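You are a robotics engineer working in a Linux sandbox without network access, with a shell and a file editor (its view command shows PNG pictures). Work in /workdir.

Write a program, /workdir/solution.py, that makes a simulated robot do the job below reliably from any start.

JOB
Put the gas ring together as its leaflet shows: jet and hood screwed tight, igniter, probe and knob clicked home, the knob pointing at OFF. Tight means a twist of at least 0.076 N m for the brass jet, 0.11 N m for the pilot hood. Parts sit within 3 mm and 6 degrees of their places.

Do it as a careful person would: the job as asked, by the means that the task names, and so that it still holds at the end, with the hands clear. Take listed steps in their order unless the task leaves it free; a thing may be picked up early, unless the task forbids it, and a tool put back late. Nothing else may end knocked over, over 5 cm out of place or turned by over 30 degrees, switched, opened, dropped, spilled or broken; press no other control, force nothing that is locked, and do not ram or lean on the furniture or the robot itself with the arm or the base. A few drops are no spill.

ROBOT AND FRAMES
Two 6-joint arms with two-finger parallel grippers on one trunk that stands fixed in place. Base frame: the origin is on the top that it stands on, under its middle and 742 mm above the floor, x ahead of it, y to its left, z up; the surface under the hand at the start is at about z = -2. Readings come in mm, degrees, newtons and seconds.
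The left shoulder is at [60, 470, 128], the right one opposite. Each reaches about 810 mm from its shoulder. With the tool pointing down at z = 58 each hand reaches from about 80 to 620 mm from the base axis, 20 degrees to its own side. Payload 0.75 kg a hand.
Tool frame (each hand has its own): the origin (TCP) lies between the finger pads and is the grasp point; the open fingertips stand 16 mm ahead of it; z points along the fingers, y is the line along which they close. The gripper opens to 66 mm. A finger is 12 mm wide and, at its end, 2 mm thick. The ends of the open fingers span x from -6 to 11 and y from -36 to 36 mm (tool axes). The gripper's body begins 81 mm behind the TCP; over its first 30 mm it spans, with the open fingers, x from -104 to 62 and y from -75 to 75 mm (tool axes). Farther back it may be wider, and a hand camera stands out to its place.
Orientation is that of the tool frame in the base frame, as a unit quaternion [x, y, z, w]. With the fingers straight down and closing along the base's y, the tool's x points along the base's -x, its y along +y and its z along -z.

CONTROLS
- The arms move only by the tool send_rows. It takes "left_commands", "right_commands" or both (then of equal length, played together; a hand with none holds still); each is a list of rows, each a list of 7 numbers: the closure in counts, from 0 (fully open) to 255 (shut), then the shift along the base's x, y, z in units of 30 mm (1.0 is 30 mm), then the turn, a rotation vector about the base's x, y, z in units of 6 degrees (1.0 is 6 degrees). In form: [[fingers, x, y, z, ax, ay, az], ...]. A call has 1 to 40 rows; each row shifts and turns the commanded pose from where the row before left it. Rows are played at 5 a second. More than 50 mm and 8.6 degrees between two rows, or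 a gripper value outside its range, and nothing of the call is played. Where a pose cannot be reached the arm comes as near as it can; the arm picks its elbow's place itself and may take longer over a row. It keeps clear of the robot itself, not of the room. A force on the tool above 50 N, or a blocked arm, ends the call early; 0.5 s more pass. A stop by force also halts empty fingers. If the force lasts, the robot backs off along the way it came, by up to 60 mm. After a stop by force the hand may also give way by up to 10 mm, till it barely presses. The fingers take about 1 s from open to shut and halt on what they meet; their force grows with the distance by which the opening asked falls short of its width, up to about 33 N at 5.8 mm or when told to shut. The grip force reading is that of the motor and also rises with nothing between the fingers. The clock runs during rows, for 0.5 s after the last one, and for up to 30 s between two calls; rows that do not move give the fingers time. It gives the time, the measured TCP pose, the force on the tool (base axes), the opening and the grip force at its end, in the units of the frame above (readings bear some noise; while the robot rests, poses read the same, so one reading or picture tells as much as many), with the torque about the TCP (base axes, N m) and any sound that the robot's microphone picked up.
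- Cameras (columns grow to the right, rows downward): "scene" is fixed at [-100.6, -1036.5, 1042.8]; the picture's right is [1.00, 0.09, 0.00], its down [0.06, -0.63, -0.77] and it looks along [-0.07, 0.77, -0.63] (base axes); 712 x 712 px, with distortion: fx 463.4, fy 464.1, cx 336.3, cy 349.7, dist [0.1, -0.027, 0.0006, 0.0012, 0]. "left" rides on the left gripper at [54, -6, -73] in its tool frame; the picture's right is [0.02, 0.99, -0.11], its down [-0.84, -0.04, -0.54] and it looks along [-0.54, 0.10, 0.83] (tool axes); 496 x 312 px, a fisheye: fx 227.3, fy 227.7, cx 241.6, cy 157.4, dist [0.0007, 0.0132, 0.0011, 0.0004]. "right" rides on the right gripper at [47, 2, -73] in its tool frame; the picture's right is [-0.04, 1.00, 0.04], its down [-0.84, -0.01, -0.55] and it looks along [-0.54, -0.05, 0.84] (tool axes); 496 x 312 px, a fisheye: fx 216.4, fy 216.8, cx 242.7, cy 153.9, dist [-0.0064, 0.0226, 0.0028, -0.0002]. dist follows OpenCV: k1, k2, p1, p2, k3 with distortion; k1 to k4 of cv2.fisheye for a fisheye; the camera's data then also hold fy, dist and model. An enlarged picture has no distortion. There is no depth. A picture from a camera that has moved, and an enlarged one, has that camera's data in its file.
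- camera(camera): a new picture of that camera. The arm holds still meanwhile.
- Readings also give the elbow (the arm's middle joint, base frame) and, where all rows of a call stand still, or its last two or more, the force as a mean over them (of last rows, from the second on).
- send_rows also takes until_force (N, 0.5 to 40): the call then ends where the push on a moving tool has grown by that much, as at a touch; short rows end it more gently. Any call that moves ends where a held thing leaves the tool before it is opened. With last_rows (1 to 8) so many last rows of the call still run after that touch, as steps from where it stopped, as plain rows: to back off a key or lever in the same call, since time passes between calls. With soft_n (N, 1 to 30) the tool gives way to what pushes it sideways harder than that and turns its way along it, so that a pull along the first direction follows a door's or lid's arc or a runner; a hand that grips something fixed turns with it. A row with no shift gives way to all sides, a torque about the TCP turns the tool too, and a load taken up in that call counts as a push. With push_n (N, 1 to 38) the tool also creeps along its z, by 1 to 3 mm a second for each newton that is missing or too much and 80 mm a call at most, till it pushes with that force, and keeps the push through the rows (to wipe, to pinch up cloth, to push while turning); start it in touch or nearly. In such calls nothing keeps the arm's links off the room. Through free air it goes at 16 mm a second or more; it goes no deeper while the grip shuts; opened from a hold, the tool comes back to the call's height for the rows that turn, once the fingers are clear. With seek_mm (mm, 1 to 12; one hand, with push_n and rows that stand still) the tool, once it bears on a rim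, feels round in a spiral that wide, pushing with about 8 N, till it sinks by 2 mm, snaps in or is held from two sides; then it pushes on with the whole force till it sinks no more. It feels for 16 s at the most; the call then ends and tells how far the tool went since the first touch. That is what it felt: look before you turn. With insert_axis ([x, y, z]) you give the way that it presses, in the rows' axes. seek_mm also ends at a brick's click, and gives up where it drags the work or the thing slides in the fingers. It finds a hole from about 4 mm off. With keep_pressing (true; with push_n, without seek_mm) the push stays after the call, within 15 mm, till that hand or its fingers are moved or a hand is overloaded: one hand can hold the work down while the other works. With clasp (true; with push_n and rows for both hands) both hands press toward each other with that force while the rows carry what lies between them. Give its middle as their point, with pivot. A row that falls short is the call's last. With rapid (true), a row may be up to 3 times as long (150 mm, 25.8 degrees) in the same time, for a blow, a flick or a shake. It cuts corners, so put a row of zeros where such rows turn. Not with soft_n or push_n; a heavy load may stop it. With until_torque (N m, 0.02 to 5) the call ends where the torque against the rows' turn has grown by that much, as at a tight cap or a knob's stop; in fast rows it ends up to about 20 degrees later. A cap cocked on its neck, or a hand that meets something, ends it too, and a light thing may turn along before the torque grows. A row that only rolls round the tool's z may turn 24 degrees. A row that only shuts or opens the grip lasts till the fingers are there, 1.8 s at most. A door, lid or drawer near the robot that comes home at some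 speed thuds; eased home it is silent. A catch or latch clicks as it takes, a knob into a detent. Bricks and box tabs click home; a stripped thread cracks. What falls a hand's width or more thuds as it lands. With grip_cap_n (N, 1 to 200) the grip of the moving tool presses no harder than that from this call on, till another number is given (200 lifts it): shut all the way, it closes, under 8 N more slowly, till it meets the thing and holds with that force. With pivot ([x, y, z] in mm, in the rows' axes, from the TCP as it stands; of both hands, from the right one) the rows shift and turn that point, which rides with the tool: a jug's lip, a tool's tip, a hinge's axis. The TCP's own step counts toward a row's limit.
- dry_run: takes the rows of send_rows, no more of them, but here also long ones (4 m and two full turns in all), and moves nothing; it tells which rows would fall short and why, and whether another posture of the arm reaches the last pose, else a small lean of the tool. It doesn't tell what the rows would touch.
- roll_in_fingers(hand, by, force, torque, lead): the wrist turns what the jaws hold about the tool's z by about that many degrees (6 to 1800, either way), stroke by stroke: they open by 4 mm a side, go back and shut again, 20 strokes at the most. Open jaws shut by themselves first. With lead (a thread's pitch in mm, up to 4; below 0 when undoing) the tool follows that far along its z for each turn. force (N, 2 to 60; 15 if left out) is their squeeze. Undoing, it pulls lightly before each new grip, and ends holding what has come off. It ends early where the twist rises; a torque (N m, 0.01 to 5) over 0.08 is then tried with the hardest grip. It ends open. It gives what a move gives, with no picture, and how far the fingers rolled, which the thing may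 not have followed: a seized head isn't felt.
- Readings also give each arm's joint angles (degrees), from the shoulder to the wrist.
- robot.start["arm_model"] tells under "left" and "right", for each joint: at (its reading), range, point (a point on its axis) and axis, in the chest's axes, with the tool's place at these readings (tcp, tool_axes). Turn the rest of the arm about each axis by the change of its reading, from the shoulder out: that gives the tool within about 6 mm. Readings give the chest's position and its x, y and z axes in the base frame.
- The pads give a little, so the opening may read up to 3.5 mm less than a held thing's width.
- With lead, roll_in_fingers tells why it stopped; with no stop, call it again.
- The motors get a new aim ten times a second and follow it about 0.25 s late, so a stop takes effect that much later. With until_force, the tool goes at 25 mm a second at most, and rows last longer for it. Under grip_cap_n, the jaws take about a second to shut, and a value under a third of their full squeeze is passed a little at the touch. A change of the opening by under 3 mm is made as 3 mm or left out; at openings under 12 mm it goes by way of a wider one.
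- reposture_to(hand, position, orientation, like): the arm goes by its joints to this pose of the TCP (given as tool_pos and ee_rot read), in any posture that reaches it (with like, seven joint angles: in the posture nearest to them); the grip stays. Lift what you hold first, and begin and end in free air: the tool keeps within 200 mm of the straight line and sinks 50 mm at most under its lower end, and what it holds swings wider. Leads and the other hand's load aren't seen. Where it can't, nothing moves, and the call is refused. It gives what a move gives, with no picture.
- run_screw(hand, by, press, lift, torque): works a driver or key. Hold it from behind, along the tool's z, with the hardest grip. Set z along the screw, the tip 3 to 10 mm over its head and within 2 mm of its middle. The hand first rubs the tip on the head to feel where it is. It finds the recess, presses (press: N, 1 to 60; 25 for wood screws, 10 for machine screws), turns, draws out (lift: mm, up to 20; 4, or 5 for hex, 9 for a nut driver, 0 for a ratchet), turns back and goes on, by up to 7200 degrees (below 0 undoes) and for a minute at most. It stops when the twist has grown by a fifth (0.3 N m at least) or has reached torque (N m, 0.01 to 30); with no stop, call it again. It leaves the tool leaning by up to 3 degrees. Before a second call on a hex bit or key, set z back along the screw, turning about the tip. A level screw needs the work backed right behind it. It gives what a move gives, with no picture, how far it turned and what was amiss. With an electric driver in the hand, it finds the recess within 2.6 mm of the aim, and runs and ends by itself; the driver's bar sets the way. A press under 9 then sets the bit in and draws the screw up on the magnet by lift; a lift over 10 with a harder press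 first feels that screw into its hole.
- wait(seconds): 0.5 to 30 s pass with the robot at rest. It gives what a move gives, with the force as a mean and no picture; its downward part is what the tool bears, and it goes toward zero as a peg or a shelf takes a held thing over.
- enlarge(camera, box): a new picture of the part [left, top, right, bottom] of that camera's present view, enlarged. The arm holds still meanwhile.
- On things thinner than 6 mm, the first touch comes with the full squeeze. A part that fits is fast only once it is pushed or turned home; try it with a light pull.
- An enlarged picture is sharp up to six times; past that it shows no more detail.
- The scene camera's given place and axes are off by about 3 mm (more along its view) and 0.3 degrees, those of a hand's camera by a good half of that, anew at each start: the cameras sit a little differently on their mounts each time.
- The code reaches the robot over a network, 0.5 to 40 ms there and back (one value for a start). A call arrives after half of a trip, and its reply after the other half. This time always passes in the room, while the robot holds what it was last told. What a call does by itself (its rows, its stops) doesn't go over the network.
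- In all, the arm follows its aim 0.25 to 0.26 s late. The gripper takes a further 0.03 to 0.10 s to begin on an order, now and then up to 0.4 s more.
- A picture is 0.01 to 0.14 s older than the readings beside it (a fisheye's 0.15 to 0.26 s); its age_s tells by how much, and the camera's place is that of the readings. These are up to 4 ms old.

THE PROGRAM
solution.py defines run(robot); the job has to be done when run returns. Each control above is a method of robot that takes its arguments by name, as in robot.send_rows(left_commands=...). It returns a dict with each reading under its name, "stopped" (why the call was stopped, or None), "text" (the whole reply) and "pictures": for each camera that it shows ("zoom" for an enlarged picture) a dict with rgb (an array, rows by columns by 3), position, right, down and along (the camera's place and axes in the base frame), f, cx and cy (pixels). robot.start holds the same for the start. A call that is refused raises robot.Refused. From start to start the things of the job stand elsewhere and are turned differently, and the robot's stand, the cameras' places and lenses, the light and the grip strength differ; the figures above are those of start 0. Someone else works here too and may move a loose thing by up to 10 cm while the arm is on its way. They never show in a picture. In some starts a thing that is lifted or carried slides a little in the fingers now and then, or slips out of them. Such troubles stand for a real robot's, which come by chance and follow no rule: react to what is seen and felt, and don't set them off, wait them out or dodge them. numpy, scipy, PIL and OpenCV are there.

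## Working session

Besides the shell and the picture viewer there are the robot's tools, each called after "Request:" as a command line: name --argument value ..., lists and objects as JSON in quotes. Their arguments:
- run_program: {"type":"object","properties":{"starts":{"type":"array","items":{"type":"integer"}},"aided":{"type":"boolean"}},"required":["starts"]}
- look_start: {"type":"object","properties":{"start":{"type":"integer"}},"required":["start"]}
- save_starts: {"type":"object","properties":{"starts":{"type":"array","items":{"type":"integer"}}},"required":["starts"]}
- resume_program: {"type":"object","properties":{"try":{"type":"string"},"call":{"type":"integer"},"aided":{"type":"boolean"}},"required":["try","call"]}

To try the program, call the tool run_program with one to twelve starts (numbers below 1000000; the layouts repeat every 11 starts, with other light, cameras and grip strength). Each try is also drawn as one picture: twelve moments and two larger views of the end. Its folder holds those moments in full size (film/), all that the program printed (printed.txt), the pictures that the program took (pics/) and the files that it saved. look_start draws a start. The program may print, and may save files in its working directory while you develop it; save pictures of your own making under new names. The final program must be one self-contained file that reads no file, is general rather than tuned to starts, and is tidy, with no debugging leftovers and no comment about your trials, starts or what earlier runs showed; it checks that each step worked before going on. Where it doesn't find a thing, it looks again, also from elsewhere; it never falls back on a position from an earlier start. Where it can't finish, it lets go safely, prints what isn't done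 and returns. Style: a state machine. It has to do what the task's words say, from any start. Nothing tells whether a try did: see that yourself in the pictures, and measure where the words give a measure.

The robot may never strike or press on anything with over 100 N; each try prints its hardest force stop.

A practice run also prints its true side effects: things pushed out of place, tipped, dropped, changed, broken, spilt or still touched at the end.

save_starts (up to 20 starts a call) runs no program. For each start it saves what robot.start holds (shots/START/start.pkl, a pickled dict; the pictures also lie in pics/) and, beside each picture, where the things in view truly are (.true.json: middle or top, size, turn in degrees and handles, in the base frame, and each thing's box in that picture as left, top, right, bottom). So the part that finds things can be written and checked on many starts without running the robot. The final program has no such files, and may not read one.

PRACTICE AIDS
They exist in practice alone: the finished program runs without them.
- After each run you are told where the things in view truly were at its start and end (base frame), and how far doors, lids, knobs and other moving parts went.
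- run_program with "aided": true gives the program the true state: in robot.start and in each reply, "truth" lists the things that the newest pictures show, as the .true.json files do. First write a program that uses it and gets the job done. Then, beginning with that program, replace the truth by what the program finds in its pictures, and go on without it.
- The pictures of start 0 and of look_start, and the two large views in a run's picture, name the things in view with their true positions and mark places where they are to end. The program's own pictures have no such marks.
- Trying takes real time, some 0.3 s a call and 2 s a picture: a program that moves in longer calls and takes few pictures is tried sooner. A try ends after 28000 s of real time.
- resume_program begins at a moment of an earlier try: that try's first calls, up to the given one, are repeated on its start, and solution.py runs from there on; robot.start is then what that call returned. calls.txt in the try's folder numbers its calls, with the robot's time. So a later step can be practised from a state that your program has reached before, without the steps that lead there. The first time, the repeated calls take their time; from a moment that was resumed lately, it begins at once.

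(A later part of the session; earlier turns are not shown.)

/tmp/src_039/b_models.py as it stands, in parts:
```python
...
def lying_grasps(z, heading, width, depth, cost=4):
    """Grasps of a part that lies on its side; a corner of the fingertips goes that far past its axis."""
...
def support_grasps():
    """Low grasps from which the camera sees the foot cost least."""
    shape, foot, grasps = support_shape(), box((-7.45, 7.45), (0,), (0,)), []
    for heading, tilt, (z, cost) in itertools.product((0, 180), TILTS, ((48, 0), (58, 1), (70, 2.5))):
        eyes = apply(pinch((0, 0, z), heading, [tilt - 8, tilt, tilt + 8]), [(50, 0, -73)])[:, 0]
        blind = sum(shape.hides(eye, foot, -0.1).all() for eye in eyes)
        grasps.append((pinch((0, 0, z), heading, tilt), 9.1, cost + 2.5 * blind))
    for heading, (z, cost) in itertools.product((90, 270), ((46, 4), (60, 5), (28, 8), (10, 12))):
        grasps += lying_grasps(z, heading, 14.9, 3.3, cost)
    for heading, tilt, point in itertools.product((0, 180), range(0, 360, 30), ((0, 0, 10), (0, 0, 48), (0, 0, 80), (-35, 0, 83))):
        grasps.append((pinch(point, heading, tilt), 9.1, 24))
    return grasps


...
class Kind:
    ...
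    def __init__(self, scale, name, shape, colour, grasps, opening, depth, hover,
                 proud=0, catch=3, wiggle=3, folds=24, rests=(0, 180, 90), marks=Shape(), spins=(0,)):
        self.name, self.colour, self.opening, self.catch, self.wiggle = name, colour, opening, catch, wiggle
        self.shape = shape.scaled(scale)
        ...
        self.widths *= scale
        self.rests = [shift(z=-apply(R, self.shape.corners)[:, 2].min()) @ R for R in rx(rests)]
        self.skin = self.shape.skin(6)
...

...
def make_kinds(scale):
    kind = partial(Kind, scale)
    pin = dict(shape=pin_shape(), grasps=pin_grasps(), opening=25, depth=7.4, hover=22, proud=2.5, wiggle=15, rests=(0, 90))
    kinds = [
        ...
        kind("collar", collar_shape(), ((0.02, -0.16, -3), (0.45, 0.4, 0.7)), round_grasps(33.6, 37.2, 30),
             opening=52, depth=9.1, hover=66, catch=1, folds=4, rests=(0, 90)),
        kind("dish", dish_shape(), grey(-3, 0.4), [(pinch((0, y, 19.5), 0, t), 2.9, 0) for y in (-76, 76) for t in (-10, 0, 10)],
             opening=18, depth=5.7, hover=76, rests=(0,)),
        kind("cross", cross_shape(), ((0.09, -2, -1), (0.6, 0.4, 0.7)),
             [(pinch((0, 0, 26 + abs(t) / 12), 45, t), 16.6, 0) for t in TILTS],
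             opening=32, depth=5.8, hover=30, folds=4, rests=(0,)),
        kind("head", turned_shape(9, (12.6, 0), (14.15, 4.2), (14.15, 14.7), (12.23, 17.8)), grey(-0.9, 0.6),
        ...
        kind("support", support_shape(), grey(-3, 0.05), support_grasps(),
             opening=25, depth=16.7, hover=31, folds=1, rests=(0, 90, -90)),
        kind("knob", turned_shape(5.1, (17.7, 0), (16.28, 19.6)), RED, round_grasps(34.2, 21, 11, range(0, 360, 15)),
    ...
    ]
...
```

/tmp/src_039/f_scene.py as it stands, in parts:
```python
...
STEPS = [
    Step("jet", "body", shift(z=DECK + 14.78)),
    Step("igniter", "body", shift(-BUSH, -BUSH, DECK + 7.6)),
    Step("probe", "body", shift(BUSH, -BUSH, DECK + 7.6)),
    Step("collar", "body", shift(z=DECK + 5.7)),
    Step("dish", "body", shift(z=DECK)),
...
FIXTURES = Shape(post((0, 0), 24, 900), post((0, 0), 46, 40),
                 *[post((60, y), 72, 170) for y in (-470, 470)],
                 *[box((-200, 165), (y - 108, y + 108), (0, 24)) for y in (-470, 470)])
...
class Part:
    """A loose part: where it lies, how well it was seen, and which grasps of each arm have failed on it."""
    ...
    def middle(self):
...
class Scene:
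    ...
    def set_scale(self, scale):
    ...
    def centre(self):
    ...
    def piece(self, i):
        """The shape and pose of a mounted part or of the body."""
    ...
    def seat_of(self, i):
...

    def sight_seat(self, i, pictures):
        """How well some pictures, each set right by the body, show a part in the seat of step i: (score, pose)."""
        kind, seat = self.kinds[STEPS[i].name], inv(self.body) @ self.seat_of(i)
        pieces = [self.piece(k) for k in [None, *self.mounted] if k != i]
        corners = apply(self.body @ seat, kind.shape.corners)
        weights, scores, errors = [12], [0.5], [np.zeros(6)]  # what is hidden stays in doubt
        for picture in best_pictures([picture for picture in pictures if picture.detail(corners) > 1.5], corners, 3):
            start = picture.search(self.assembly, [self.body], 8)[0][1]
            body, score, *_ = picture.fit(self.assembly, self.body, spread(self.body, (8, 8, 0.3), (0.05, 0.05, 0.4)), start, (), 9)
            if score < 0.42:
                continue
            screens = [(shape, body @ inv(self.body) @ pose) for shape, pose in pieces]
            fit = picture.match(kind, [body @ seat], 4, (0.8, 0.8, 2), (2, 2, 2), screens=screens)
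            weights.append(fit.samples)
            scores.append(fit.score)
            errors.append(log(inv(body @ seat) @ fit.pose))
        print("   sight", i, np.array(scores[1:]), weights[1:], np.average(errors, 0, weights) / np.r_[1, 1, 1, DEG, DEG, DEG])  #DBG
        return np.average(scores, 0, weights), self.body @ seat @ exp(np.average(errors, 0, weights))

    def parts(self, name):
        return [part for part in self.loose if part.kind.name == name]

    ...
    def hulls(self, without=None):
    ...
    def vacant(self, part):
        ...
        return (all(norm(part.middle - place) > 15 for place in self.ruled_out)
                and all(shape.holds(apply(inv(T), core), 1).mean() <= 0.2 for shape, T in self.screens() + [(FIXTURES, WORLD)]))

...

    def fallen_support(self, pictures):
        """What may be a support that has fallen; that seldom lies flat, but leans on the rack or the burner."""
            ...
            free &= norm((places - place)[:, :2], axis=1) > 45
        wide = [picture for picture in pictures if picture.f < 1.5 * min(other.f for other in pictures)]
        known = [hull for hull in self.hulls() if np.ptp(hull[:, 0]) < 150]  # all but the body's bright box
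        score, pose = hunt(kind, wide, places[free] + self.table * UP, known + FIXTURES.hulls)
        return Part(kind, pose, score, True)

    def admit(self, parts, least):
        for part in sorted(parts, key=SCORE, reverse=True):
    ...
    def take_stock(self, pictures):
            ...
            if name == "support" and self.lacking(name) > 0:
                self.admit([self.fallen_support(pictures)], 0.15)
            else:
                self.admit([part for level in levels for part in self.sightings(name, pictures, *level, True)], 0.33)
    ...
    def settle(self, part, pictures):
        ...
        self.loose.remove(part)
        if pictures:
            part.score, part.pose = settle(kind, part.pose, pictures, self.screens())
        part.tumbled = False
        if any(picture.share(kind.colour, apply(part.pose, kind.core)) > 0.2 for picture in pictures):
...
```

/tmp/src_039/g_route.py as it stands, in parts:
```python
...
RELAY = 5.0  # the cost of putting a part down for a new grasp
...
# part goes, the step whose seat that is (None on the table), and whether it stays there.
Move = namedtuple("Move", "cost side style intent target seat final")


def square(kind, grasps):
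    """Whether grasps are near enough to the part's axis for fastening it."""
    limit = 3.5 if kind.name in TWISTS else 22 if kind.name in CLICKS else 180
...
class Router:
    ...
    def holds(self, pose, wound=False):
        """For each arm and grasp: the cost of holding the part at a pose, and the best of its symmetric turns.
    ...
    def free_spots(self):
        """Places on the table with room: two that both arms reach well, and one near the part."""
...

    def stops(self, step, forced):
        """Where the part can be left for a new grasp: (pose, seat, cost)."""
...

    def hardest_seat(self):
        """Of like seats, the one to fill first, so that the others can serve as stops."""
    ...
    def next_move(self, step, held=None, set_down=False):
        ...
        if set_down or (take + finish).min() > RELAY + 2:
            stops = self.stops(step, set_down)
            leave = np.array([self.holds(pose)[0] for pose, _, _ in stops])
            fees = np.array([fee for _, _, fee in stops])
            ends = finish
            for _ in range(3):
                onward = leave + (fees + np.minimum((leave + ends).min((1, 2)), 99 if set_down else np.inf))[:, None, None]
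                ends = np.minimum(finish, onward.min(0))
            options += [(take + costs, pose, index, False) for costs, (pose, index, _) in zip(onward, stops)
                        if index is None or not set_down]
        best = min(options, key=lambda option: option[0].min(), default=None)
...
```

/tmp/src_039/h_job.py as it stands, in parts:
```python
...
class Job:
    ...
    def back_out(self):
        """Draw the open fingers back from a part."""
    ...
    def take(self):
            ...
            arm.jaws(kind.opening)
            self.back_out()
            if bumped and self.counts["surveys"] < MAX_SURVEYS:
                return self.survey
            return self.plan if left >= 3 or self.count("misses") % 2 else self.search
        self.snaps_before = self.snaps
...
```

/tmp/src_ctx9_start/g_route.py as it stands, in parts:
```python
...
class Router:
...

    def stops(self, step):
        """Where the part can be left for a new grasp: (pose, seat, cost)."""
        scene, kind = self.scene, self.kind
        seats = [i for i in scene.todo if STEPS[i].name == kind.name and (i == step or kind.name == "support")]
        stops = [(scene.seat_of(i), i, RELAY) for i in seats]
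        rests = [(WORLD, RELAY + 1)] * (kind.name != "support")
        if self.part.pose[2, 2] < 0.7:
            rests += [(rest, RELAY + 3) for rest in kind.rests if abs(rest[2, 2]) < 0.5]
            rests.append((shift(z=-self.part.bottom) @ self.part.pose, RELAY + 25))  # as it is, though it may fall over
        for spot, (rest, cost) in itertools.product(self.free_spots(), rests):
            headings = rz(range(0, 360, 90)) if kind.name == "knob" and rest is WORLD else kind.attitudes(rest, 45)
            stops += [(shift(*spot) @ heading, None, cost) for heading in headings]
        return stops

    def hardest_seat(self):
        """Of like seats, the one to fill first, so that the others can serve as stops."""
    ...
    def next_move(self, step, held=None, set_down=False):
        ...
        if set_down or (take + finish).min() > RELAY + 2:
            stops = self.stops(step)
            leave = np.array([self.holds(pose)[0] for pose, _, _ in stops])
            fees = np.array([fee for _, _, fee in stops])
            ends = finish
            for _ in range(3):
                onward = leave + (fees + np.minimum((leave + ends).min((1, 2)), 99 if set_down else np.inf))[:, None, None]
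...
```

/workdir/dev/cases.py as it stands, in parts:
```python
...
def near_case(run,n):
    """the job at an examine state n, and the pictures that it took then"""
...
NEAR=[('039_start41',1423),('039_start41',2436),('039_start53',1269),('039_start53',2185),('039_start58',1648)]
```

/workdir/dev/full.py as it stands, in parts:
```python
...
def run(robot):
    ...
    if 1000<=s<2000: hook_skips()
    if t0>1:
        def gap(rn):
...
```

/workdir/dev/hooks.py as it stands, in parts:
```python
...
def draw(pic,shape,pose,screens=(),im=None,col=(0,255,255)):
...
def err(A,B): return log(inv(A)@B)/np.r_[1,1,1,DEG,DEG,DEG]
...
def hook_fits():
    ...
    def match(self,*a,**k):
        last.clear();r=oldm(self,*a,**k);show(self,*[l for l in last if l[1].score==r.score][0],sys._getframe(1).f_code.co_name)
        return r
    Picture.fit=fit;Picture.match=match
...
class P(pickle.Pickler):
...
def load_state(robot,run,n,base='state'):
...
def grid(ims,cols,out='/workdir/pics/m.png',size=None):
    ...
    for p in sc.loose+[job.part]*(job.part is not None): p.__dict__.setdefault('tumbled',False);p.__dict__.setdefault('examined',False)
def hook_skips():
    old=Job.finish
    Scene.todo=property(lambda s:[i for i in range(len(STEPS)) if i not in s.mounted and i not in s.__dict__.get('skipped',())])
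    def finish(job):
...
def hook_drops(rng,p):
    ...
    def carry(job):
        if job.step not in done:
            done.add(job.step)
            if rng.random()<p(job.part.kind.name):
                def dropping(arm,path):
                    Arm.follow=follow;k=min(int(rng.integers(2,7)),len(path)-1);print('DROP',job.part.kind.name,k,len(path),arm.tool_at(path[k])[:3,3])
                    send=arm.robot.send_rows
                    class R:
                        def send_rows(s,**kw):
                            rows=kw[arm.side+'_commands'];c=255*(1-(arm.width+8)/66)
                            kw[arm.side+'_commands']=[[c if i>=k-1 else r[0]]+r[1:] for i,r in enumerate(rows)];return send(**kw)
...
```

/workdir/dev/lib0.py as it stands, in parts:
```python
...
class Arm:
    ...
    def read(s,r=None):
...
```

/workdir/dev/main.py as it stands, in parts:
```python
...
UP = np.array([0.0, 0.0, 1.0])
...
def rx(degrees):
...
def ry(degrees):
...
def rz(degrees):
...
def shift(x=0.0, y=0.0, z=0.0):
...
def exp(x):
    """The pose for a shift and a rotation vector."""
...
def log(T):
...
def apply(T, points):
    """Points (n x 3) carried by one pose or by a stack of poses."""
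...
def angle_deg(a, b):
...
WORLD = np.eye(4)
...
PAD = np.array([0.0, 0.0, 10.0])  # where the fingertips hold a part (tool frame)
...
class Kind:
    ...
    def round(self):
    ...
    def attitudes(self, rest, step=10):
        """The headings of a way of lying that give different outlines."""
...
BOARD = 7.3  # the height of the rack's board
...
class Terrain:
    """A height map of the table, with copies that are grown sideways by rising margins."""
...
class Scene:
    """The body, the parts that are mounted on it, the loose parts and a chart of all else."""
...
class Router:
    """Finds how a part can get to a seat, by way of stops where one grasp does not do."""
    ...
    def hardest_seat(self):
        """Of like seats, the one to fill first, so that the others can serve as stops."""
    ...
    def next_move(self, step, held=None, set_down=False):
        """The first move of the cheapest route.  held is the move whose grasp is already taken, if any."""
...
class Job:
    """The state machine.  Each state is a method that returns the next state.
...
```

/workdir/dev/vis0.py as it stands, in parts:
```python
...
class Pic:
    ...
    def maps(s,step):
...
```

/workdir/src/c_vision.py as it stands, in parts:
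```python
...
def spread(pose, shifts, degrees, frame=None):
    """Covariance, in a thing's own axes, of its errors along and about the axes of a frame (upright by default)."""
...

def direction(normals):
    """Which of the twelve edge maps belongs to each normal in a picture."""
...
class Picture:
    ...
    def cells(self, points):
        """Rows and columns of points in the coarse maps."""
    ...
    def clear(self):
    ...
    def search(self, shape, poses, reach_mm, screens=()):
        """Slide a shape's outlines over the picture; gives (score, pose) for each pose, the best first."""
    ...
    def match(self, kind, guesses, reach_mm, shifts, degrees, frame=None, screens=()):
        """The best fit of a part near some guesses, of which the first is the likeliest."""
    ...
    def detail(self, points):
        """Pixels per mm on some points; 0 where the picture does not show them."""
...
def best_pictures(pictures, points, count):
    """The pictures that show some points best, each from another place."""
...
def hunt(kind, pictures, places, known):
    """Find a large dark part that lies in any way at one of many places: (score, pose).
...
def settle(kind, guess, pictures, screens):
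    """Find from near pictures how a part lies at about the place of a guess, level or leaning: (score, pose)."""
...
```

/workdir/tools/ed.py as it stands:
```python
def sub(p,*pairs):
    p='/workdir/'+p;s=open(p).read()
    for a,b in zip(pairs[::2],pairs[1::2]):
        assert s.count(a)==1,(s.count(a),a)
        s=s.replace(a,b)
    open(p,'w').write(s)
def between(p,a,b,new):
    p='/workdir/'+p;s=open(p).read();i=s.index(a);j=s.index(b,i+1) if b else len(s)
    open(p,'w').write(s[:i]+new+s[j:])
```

```bash
cd /workdir && python3 - <<'E'
import sys; sys.path.insert(0,'tools')
from ed import *
s=open('src/f_scene.py').read()
a=s.index('    def fallen_support(');b=s.index('    def admit(')
s=s[:a]+'''    def fallen_support(self, pictures, point, reach):
        """What may be a support that has fallen near a point; that seldom lies flat, but stands on edge or leans."""
        kind, terrain = self.kinds["support"], Terrain(self.chart, FIXTURES.hulls)
        places = np.mgrid[-60:700:6, -620:620:6, 4:130:6].reshape(3, -1).T + (0, self.centre[1], self.table)
        free = terrain.maps[3].reshape(Terrain.SIZE)[tuple(Terrain.cells(places).T)] < 2 * BOARD
        for place in self.ruled_out:
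            free &= norm((places - place)[:, :2], axis=1) > 45
        gaps = norm((places - point)[:, :2], axis=1)
        known = [hull for hull in self.hulls() if np.ptp(hull[:, 0]) < 180]  # all but the body's bright box
        score, pose = hunt(kind, pictures, places[gaps < np.where(free, reach, gaps.min() + 20)], known + FIXTURES.hulls)
        return Part(kind, pose, score, True)

'''+s[b:]
open('src/f_scene.py','w').write(s)
sub('src/f_scene.py',
'''                self.admit([self.fallen_support(pictures)], 0.15)
''','''                wide = [picture for picture in pictures if picture.f < 1.5 * min(other.f for other in pictures)]
                area = (self.strays[name].middle, 170 + 90 * len(self.ruled_out)) if name in self.strays else (self.centre, np.inf)
                self.admit([self.fallen_support(wide, *area)], 0.5)
''',
'''        if pictures:
            part.score, part.pose = settle(kind, part.pose, pictures, self.screens())
''','''        if pictures and kind.name == "support":
            pose = self.fallen_support(pictures, place, 80).pose
            fits = [picture.match(kind, [pose], 4, [1.5] * 3, [1.5] * 3, shift(*place), self.screens()) for picture in pictures]
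            part.score, part.pose = consensus(pose, fits)
        elif pictures:
            part.score, part.pose = settle(kind, part.pose, pictures, self.screens())
''')
s=open('src/f_scene.py').read()
a=s.index('    def sight_seat(');b=s.index('    def parts(')
s=s[:a]+'''    def sight_seat(self, i, pictures):
        """How well some pictures, each set right by the body, show a part in the seat of step i: (score, pose)."""
        kind, seat = self.kinds[STEPS[i].name], self.seat_of(i)
        pieces = [self.piece(k) for k in [None, *self.mounted] if k != i]
        corners, fits = apply(seat, kind.shape.corners), []
        for picture in best_pictures([picture for picture in pictures if picture.detail(corners) > 1.5], corners, 3):
            start = picture.search(self.assembly, [self.body], 8)[0][1]
            body = picture.fit(self.assembly, self.body, spread(self.body, (8, 8, 0.3), (0.05, 0.05, 0.4)), start, (), 9)
            if body.score > 0.42:
                error = body.pose @ inv(self.body)
                screens = [(shape, error @ pose) for shape, pose in pieces]
                fit = picture.match(kind, [error @ seat], 4, (0.8, 0.8, 2), (2, 2, 2), screens=screens)
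                fits.append(fit._replace(pose=inv(error) @ fit.pose))
        if fits: print("   sight", i, np.array([fit.score for fit in fits]), [fit.samples for fit in fits], err(seat, consensus(seat, fits)[1]))  #DBG
        return consensus(seat, fits)

'''+s[b:]
open('src/f_scene.py','w').write(s)
sub('src/c_vision.py','''def direction(normals):''','''def consensus(pose, fits):
    """The mean score and pose of fits near a pose; what they hardly show stays in doubt."""
    weights = [12] + [fit.samples for fit in fits]
    change = np.average([np.zeros(6)] + [log(inv(pose) @ fit.pose) for fit in fits], 0, weights)
    return np.average([0.44] + [fit.score for fit in fits], 0, weights), pose @ exp(change)


def direction(normals):''')
sub('src/b_models.py',
'''    for heading, tilt, point in itertools.product((0, 180), range(0, 360, 30), ((0, 0, 10), (0, 0, 48), (0, 0, 80), (-35, 0, 83))):
''','''    for heading, z in itertools.product((0, 180), (48, 66)):
        grasps += lying_grasps(z, heading, 9.1, 5.5, 6)
    for heading, tilt, point in itertools.product((0, 180), range(0, 360, 15), ((0, 0, 10), (0, 0, 48), (0, 0, 80), (-28, 0, 82))):
''',
'''proud=0, catch=3, wiggle=3, folds=24, rests=(0, 180, 90), marks''','''proud=0, catch=3, wiggle=3, folds=24, rests=rx([0, 180, 90]), marks''',
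'''@ R for R in rx(rests)]''','''@ R for R in rests]''',
'''wiggle=15, rests=(0, 90))''','''wiggle=15, rests=rx([0, 90]))''',
'''folds=4, rests=(0, 90)),''','''folds=4, rests=rx([0, 90])),''',
'''hover=76, rests=(0,)),''','''hover=76, rests=[WORLD]),''',
'''folds=4, rests=(0,)),''','''folds=4, rests=[WORLD]),''',
'''folds=1, rests=(0, 90, -90)),''','''folds=1, rests=[*rx([0, 90, -90]), *ry([90, -63])]),''')
E
python3 tools/build.py; cd dev; cat > t38.py <<'E'
from cases import *
ims=[]
FALSE=[('039_start41',1445),('039_start41',1469),('039_start41',1494),('039_start41',1672),('039_start41',1694),('039_start53',1586),('039_start53',1799),('039_start41',2459)]
for run,n in NEAR+FALSE:
    job,ps=near_case(run,n);sc=job.scene;k=sc.kinds['support'];part=[p for p in sc.loose if p.tumbled][0];ps=ps[4::5]
    sc.settle(part,ps);print(part in sc.loose)
    ims+=[draw(p,k.shape,part.pose,sc.screens(part)) for p in ps]
grid(ims[:15]+ims[30:33],6,size=260)
print([r[2] for r in k.rests],len(k.grasps))
E
timeout 570 python3 t38.py
```

```text
2357 lines
   found support 0.75 [243.96 -72.31  20.72] [-1.  0.  0.] False
   settled support 0.75 [243.96 -72.31  20.72] [-1.  0.  0.] -0.4
True
   found support 0.74 [243.71 -72.14  20.02] [-1. -0. -0.] False
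   settled support 0.74 [243.71 -72.14  20.02] [-1. -0. -0.] -1.4
True
   found support 0.74 [228.59 116.23  66.57] [0.58 0.01 0.82] False
   settled support 0.74 [228.59 116.23  66.57] [0.58 0.01 0.82] 42.3
True
   found support 0.75 [138.09 -35.1    2.1 ] [0.89 0.01 0.45] False
   settled support 0.75 [138.09 -35.1    2.1 ] [0.89 0.01 0.45] -2.1
True
   found support 0.65 [ 281.5  -116.34   13.36] [0.97 0.03 0.22] False
   settled support 0.65 [ 281.5  -116.34   13.36] [0.97 0.03 0.22] -1.3
True
   settled support 0.32 [594.66 190.72   4.88] [ 0.88 -0.22  0.43] 3.2
False
   settled support 0.29 [ 34.75 -25.27  38.76] [-0.44 -0.16 -0.88] -5.1
False
   settled support 0.21 [  11.36 -365.56    8.29] [ 0.6  -0.3   0.74] -10.4
False
   settled support 0.12 [ 243.13 -399.07   33.72] [ 0.08  0.13 -0.99] -5.9
False
   settled support 0.18 [ 488.55 -453.16   36.82] [ 0.17  0.01 -0.98] -4.8
False
   found support 0.6 [226.42 116.85  68.62] [ 0.58 -0.05  0.81] False
   settled support 0.6 [226.42 116.85  68.62] [ 0.58 -0.05  0.81] 44.6
True
   settled support 0.35 [497.75 -51.27  54.43] [ 0.63 -0.67 -0.39] 20.3
False
   settled support 0.39 [318.98 112.29  42.48] [-0.93 -0.04  0.37] 6.3
False
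[array([0., 0., 1., 0.]), array([0.  , 1.  , 0.  , 4.74]), array([ 0.  , -1.  ,  0.  ,  4.74]), array([-1.  ,  0.  ,  0.  ,  7.78]), array([0.89, 0.  , 0.45, 6.93])] 378
```

View /workdir/pics/m.png

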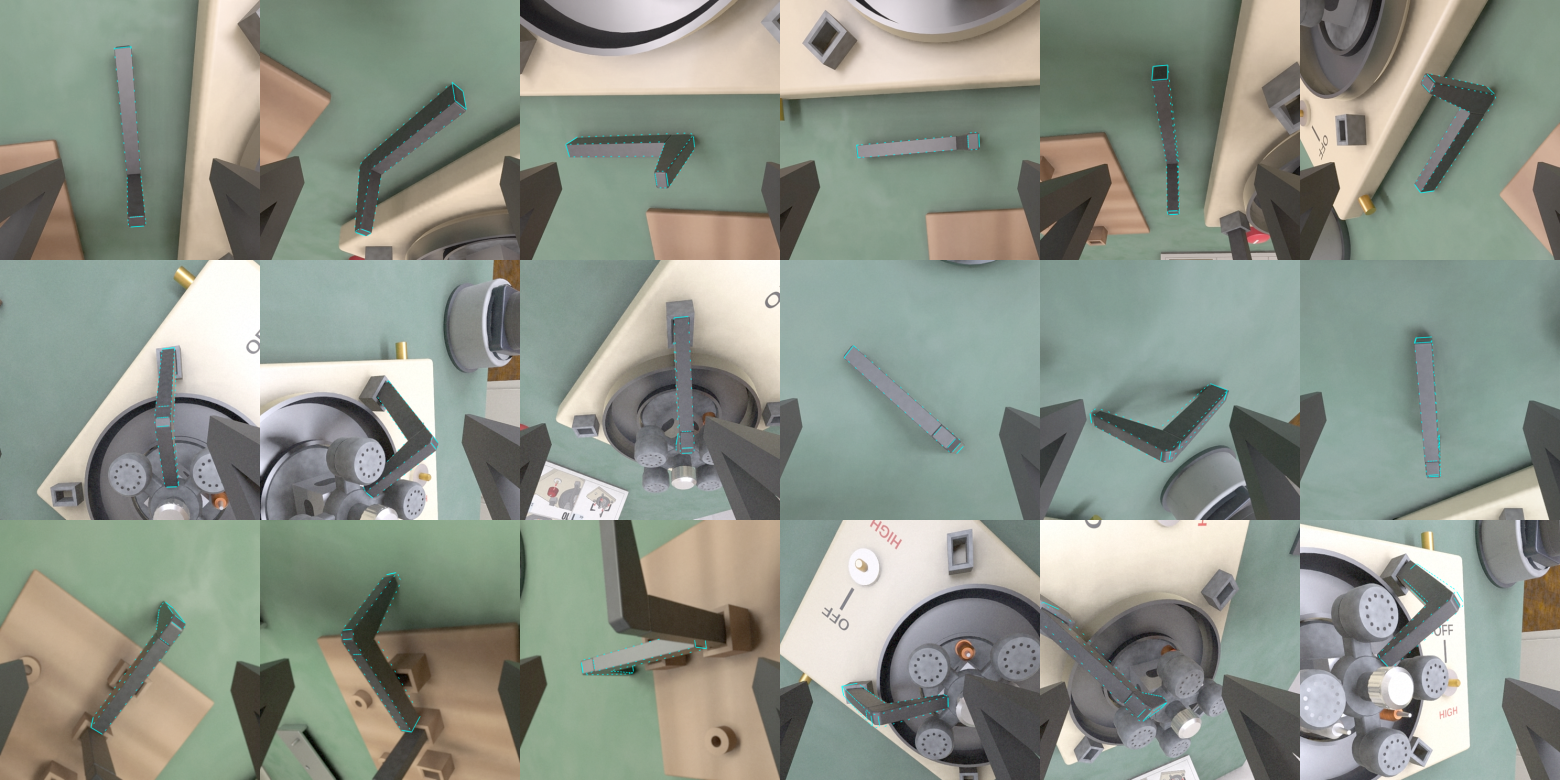

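```bash
cd /workdir && python3 - <<'E'
import sys; sys.path.insert(0,'tools')
from ed import *
sub('src/f_scene.py','''core), 1).mean() <= 0.2 for''','''core), 1).mean() < 0.25 for''')
E
python3 tools/build.py; cd dev; cat > t40.py <<'E'
from cases import *
def show(job,part,tag):
    sc=job.scene;t=time.time();r=Router(sc,job.arms,part);step=job.step if job.step in sc.todo else r.hardest_seat()
    out=[];pose=part.pose
    for k in range(5):
        r=Router(sc,job.arms,part);m=r.next_move(step) or r.next_move(step,set_down=True)
        if m is None: out.append('NONE');break
        out.append('%s%.0f>%s[%d,%d] %s'%('LR'[m.side],m.cost,m.seat if m.seat else np.round(m.target[2,:3],1),*apply(m.intent,[PAD])[0,::2],round(angle_deg((part.pose@m.intent)[:3,2],-UP))))
        if m.seat or m.cost>99: break
        part.pose=m.target
    print(tag,out,round(time.time()-t),flush=True)
if sys.argv[1]=='real':
  for run,n in NEAR:
    job,ps=near_case(run,n);sc=job.scene;sc.set_scale(sc.scale);k=sc.kinds['support'];part=[p for p in sc.loose if p.tumbled][0]
    sc.settle(part,ps[4::5]);part.penalties=np.zeros((2,len(k.grasps)));show(job,part,run)
else:
  rng=np.random.default_rng(int(sys.argv[1]))
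  for run in sys.argv[2:]:
    L=open(f'/workdir/runs/{run}/log.txt').readlines();i=[i for i,l in enumerate(L) if l.startswith('PLAN support')][2]
    job,_=load_state(None,run,int(L[i+1].split()[2]));sc=job.scene;part=job.part;k=part.kind;part.seat=None
    part.penalties=np.zeros((2,len(k.grasps)));ter=sc.terrain(Part(k,shift(z=sc.table)));sc.loose.remove(part);ter=sc.terrain();sc.loose.append(part)
    H=ter.maps[0].reshape(Terrain.SIZE);homes=[p.middle for p in sc.parts('support')]+[sc.seat_of(i)[:3,3] for i in range(11,15)]
    for name,rest in zip(('flat','back','V','top'),k.rests[2:]+[shift(z=87*sc.scale)@ry(180)]):
      for rep in range(2):
        while True:
            T=shift(*rng.normal(homes[rng.integers(len(homes))][:2],60),sc.table)@k.attitudes(rest@rz(0),10)[0]
            T=shift(*T[:3,3])@rz(rng.uniform(0,360))@shift(*-T[:3,3])@T;P=apply(T,k.skin)
            if (P[:,2]-H[tuple(Terrain.cells(P).T)]).min()>-1: break
        part.pose=T;show(job,part,f'{run[-2:]} {name} {part.middle.round()}')
E
timeout 570 python3 t40.py real | grep -v -E "found|settled" & timeout 570 python3 t40.py 0 039_start52 039_start55 039_start57 039_start56; wait
```

```text
2357 lines
52 flat [355. 203.  -3.] ['L14>14[0,48] 40'] 1
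52 flat [419. 164.  -3.] ['L14>14[0,48] 40'] 1
52 back [419. 138.  22.] ['L45>[-1.  0.  0.][0,69] 0', 'L31>14[-7,69] 50'] 2
52 back [445. -97.  22.] ['R44>[-1.  0.  0.][0,50] 0', 'R29>14[-7,69] 50'] 2
52 V [432. -39.   1.] ['R23>[0.9 0.  0.5][0,69] 27', 'L6>14[0,50] 13'] 1
52 V [433. 230.   1.] ['L6>14[0,50] 13'] 0
52 top [138. -60.  38.] ['R83>[-0.  0. -1.][3,50] 40', 'R36>[ 0. -1.  0.][0,48] 50', 'L14>14[0,48] 40'] 4
52 top [390. 207.  38.] ['L38>[ 0. -1.  0.][0,48] 50', 'L14>14[0,48] 40'] 2
55 flat [112.  44.   3.] ['L33>[ 0. -1.  0.][0,59] 0', 'L20>11[0,45] 40'] 2
55 flat [348.  25.   3.] ['L33>[ 0. -1.  0.][0,59] 0', 'L20>11[0,45] 40'] 2
55 back [437. 219.  26.] ['L24>13[-6,65] 50'] 1
55 back [ 287. -103.   26.] ['R38>[-1.  0.  0.][0,47] 0', 'L24>13[-6,65] 50'] 3
55 V [ 584. -117.    6.] ['R17>11[0,57] 43'] 1
55 V [376. 485.   6.] ['L5>13[0,47] 13'] 0
55 top [140. 309.  42.] ['L44>[0. 1. 0.][0,45] 50', 'R19>11[0,45] 40'] 3
039_start41 ['R46>[-1.  0.  0.][0,50] 0', 'R29>14[-7,68] 50'] 3
039_start41 ['R116>[-1.  0.  0.][0,50] 0'] 3
039_start53 ['L3>14[0,49] 15'] 0
039_start53 ['L8>14[0,49] 33'] 1
039_start58 ['R8>13[0,49] 47'] 1
55 top [420. 359.  42.] ['L41>[0. 1. 0.][0,45] 50', 'R19>11[0,45] 40'] 3
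57 flat [114.  -8.  -6.] ['R50>[ 0. -1.  0.][0,10] 0', 'L19>12[0,46] 40'] 2
57 flat [363. 270.  -6.] ['L20>12[0,46] 40'] 1
57 back [ 99. 146.  18.] ['L50>[-1.  0.  0.][0,48] 0', 'L24>14[-6,66] 50'] 2
57 back [114. -19.  18.] ['R38>[-1.  0.  0.][0,66] 0', 'R24>14[-6,66] 50'] 3
57 V [430.  60.  -3.] ['L26>[0.9 0.  0.5][0,66] 27', 'L5>14[0,48] 13'] 1
57 V [392. 220.  -3.] ['L6>14[0,48] 13'] 0
57 top [484. -69.  33.] ['L48>[ 0. -1.  0.][0,46] 50', 'R26>13[0,46] 40'] 2
57 top [ 173. -216.   33.] ['R45>[ 0. -1.  0.][0,46] 50', 'L19>12[0,46] 40'] 2
56 flat [-13.  74.  -3.] ['NONE'] 2
56 flat [113.  56.  -3.] ['L33>[ 0. -1.  0.][0,48] 0', 'L20>13[0,48] 40'] 2
56 back [360.  55.  21.] ['L33>12[-7,69] 50'] 1
56 back [373. 113.  21.] ['L31>12[-7,69] 50'] 1
56 V [419. 163.   0.] ['L13>14[0,50] 13'] 1
56 V [361. 333.   0.] ['L12>14[0,50] 43'] 1
56 top [85. 85. 38.] ['R37>[0. 1. 0.][0,48] 50', 'L14>12[0,48] 40'] 2
56 top [108.  51.  38.] ['R37>[0. 1. 0.][0,48] 50', 'L14>12[0,48] 40'] 2
```

```bash
cd /workdir && python3 - <<'E'
import sys; sys.path.insert(0,'tools')
from ed import *
s=open('src/g_route.py').read()
a=s.index('    def stops(');b=s.index('    def hardest_seat(')
s=s[:a]+'''    def stops(self, step):
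        """Where the part can be left for a new grasp."""
        scene, kind = self.scene, self.kind
        seats = [i for i in scene.todo if STEPS[i].name == kind.name and (i == step or kind.name == "support")]
        stops = [Stop(scene.seat_of(i), i, RELAY)  for i in seats]
        ways = [Stop(ry(-6), None, RELAY + 10, TIP_OVER)] if kind.name == "support" else [Stop(WORLD, None, RELAY + 1)]
        if self.part.pose[2, 2] < 0.7:
            ways += [Stop(rest, None, RELAY + 3) for rest in kind.rests if abs(rest[2, 2]) < 0.5]
            ways.append(Stop(shift(z=-self.part.bottom) @ self.part.pose, None, RELAY + 25))  # as it is, though it may fall over
        for spot, way in itertools.product(self.free_spots(), ways):
            headings = rz(range(0, 360, 90)) if kind.name == "knob" and way.pose is WORLD else kind.attitudes(way.pose, 45)
            stops += [way._replace(pose=shift(*spot) @ heading) for heading in headings]
        return stops

'''.replace(')  for',') for')+s[b:]
open('src/g_route.py','w').write(s)
sub('src/g_route.py',
'''Move = namedtuple("Move", "cost side style intent target seat final")
''','''Move = namedtuple("Move", "cost side style intent target seat final")
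# A place to leave a part: its pose, the seat if it is one, the cost, and how the part moves once it is let go.
Stop = namedtuple("Stop", "pose seat fee fall", defaults=[WORLD])
TIP_OVER = shift(z=6.6) @ ry(-57)  # a support that is stood on the table falls onto the tip of its arm
''',
'''            stops = self.stops(step, set_down)
            leave = np.array([self.holds(pose)[0] for pose, _, _ in stops])
            fees = np.array([fee for _, _, fee in stops])
''','''            stops = self.stops(step)
            leave = np.array([self.holds(stop.pose)[0] for stop in stops])
            retake = np.array([costs if stop.fall is WORLD else self.holds(stop.pose @ stop.fall)[0] for stop, costs in zip(stops, leave)])
            fees = np.array([stop.fee for stop in stops])
''',
'''np.minimum((leave + ends).min((1, 2))''','''np.minimum((retake + ends).min((1, 2))''',
'''            options += [(take + costs, pose, index, False) for costs, (pose, index, _) in zip(onward, stops)
                        if index is None or not set_down]''','''            options += [(take + costs, stop.pose, stop.seat, False) for costs, stop in zip(onward, stops)
                        if stop.seat is None or not set_down]''')
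sub('src/h_job.py',
'''        self.back_out()
        return self.check if part.seat''','''        self.back_out()
        if part.kind.name == "support" and part.bottom < self.scene.table + 4:  # it may have fallen over
            return self.search
        return self.check if part.seat''')
E
python3 tools/build.py; cd dev; sed -i 's/part.pose=m.target$/part.pose=m.target@(TIP_OVER if m.target[2,2]>.9 else WORLD)/' t40.py; timeout 570 python3 t40.py real | grep -v -E "found|settled" > /tmp/a.txt & timeout 570 python3 t40.py 0 039_start52 039_start55 039_start57 039_start56; wait; cat /tmp/a.txt
```

```text
2362 lines
52 flat [355. 203.  -3.] ['L14>14[0,48] 40'] 2
52 flat [419. 164.  -3.] ['L14>14[0,48] 40'] 2
52 back [419. 138.  22.] ['L39>[0.1 0.  1. ][-6,69] 40', 'L6>14[0,50] 13'] 2
52 back [445. -97.  22.] ['R44>[-1.  0.  0.][0,50] 0', 'R29>14[-7,69] 50'] 4
52 V [432. -39.   1.] ['R23>[0.9 0.  0.5][0,69] 27', 'L6>14[0,50] 13'] 2
52 V [433. 230.   1.] ['L6>14[0,50] 13'] 0
52 top [138. -60.  38.] ['R83>[-0.  0. -1.][3,50] 40', 'R36>[ 0. -1.  0.][0,48] 50', 'L14>14[0,48] 40'] 6
52 top [390. 207.  38.] ['L38>[ 0. -1.  0.][0,48] 50', 'L14>14[0,48] 40'] 3
55 flat [112.  44.   3.] ['L33>[ 0. -1.  0.][0,59] 0', 'L20>11[0,45] 40'] 4
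55 flat [348.  25.   3.] ['L33>[ 0. -1.  0.][0,59] 0', 'L20>11[0,45] 40'] 4
55 back [437. 219.  26.] ['L24>13[-6,65] 50'] 2
55 back [ 287. -103.   26.] ['R38>[-1.  0.  0.][0,47] 0', 'L24>13[-6,65] 50'] 4
55 V [ 584. -117.    6.] ['R17>11[0,57] 43'] 2
55 V [376. 485.   6.] ['L5>13[0,47] 13'] 0
55 top [140. 309.  42.] ['L44>[0. 1. 0.][0,45] 50', 'R19>11[0,45] 40'] 4
55 top [420. 359.  42.] ['L41>[0. 1. 0.][0,45] 50', 'R19>11[0,45] 40'] 4
57 flat [114.  -8.  -6.] ['R50>[ 0. -1.  0.][0,10] 0', 'L19>12[0,46] 40'] 4
57 flat [363. 270.  -6.] ['L20>12[0,46] 40'] 2
57 back [ 99. 146.  18.] ['L50>[-1.  0.  0.][0,48] 0', 'L24>14[-6,66] 50'] 4
57 back [114. -19.  18.] ['R38>[-1.  0.  0.][0,66] 0', 'R24>14[-6,66] 50'] 4
57 V [430.  60.  -3.] ['L26>[0.9 0.  0.5][0,66] 27', 'L5>14[0,48] 13'] 2
57 V [392. 220.  -3.] ['L6>14[0,48] 13'] 0
57 top [484. -69.  33.] ['L48>[ 0. -1.  0.][0,46] 50', 'R26>13[0,46] 40'] 4
57 top [ 173. -216.   33.] ['R45>[ 0. -1.  0.][0,46] 50', 'L19>12[0,46] 40'] 4
56 flat [-13.  74.  -3.] ['NONE'] 3
56 flat [113.  56.  -3.] ['L33>[ 0. -1.  0.][0,48] 0', 'L20>13[0,48] 40'] 4
56 back [360.  55.  21.] ['L33>12[-7,69] 50'] 2
56 back [373. 113.  21.] ['L31>12[-7,69] 50'] 2
56 V [419. 163.   0.] ['L13>14[0,50] 13'] 2
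56 V [361. 333.   0.] ['L12>14[0,50] 43'] 2
56 top [85. 85. 38.] ['R37>[0. 1. 0.][0,48] 50', 'L14>12[0,48] 40'] 4
56 top [108.  51.  38.] ['R37>[0. 1. 0.][0,48] 50', 'L14>12[0,48] 40'] 4
039_start41 ['R46>[-1.  0.  0.][0,50] 0', 'R29>14[-7,68] 50'] 4
039_start41 ['R54>[-1.  0.  0.][0,50] 0', 'R37>[0.1 0.  1. ][-6,68] 40', 'R6>11[0,50] 43'] 4
039_start53 ['L3>14[0,49] 15'] 0
039_start53 ['L8>14[0,49] 33'] 2
039_start58 ['R8>13[0,49] 47'] 2
```

```bash
cd /workdir && python3 - <<'E'
import sys; sys.path.insert(0,'tools')
from ed import *
sub('dev/hooks.py',
'''        if job.step not in done:
            done.add(job.step)''','''        if job.step not in done and (job.move.final or rng.random()<.5):
            done.add(job.step)''',
'''k=min(int(rng.integers(2,7)),len(path)-1)''','''k=min(int(rng.integers(1,7 if rng.random()<.6 else len(path)+1)),len(path)-1)''',
'''(arm.width+8)/66''','''(arm.width+4)/66''',
'''def hook_skips():
    old=Job.finish
    Scene.todo=property(lambda s:[i for i in range(len(STEPS)) if i not in s.mounted and''','''def hook_skips(names=()):
    old=Job.finish
    Scene.todo=property(lambda s:[i for i in range(len(STEPS)) if STEPS[i].name not in names and i not in s.mounted and''',
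'''        last.clear();r=oldm(self,*a,**k);show(self,*[l for l in last if l[1].score==r.score][0],sys._getframe(1).f_code.co_name)
''','''        last.clear();r=oldm(self,*a,**k);f=sys._getframe(1)
        if f.f_code.co_qualname!='settle': show(self,*[l for l in last if l[1].score==r.score][0],f.f_code.co_name)
''')
sub('dev/full.py','''    if t0>1:''','''    if 2000<=s<3000:
        hook_skips(('jet','igniter','probe','hood','knob'));main.MAX_TROUBLES=99
        if t0<1: hook_drops(np.random.default_rng(s),lambda name:name=='support')
    if t0>1:''')
E
(cat dev/full.py; echo "LIMIT=3000;REAL=6000") > solution.py; rm -rf runs/00* runs/01* runs/02* runs/030* runs/031* runs/032* runs/034* runs/035*
```

```text
(no output)
```

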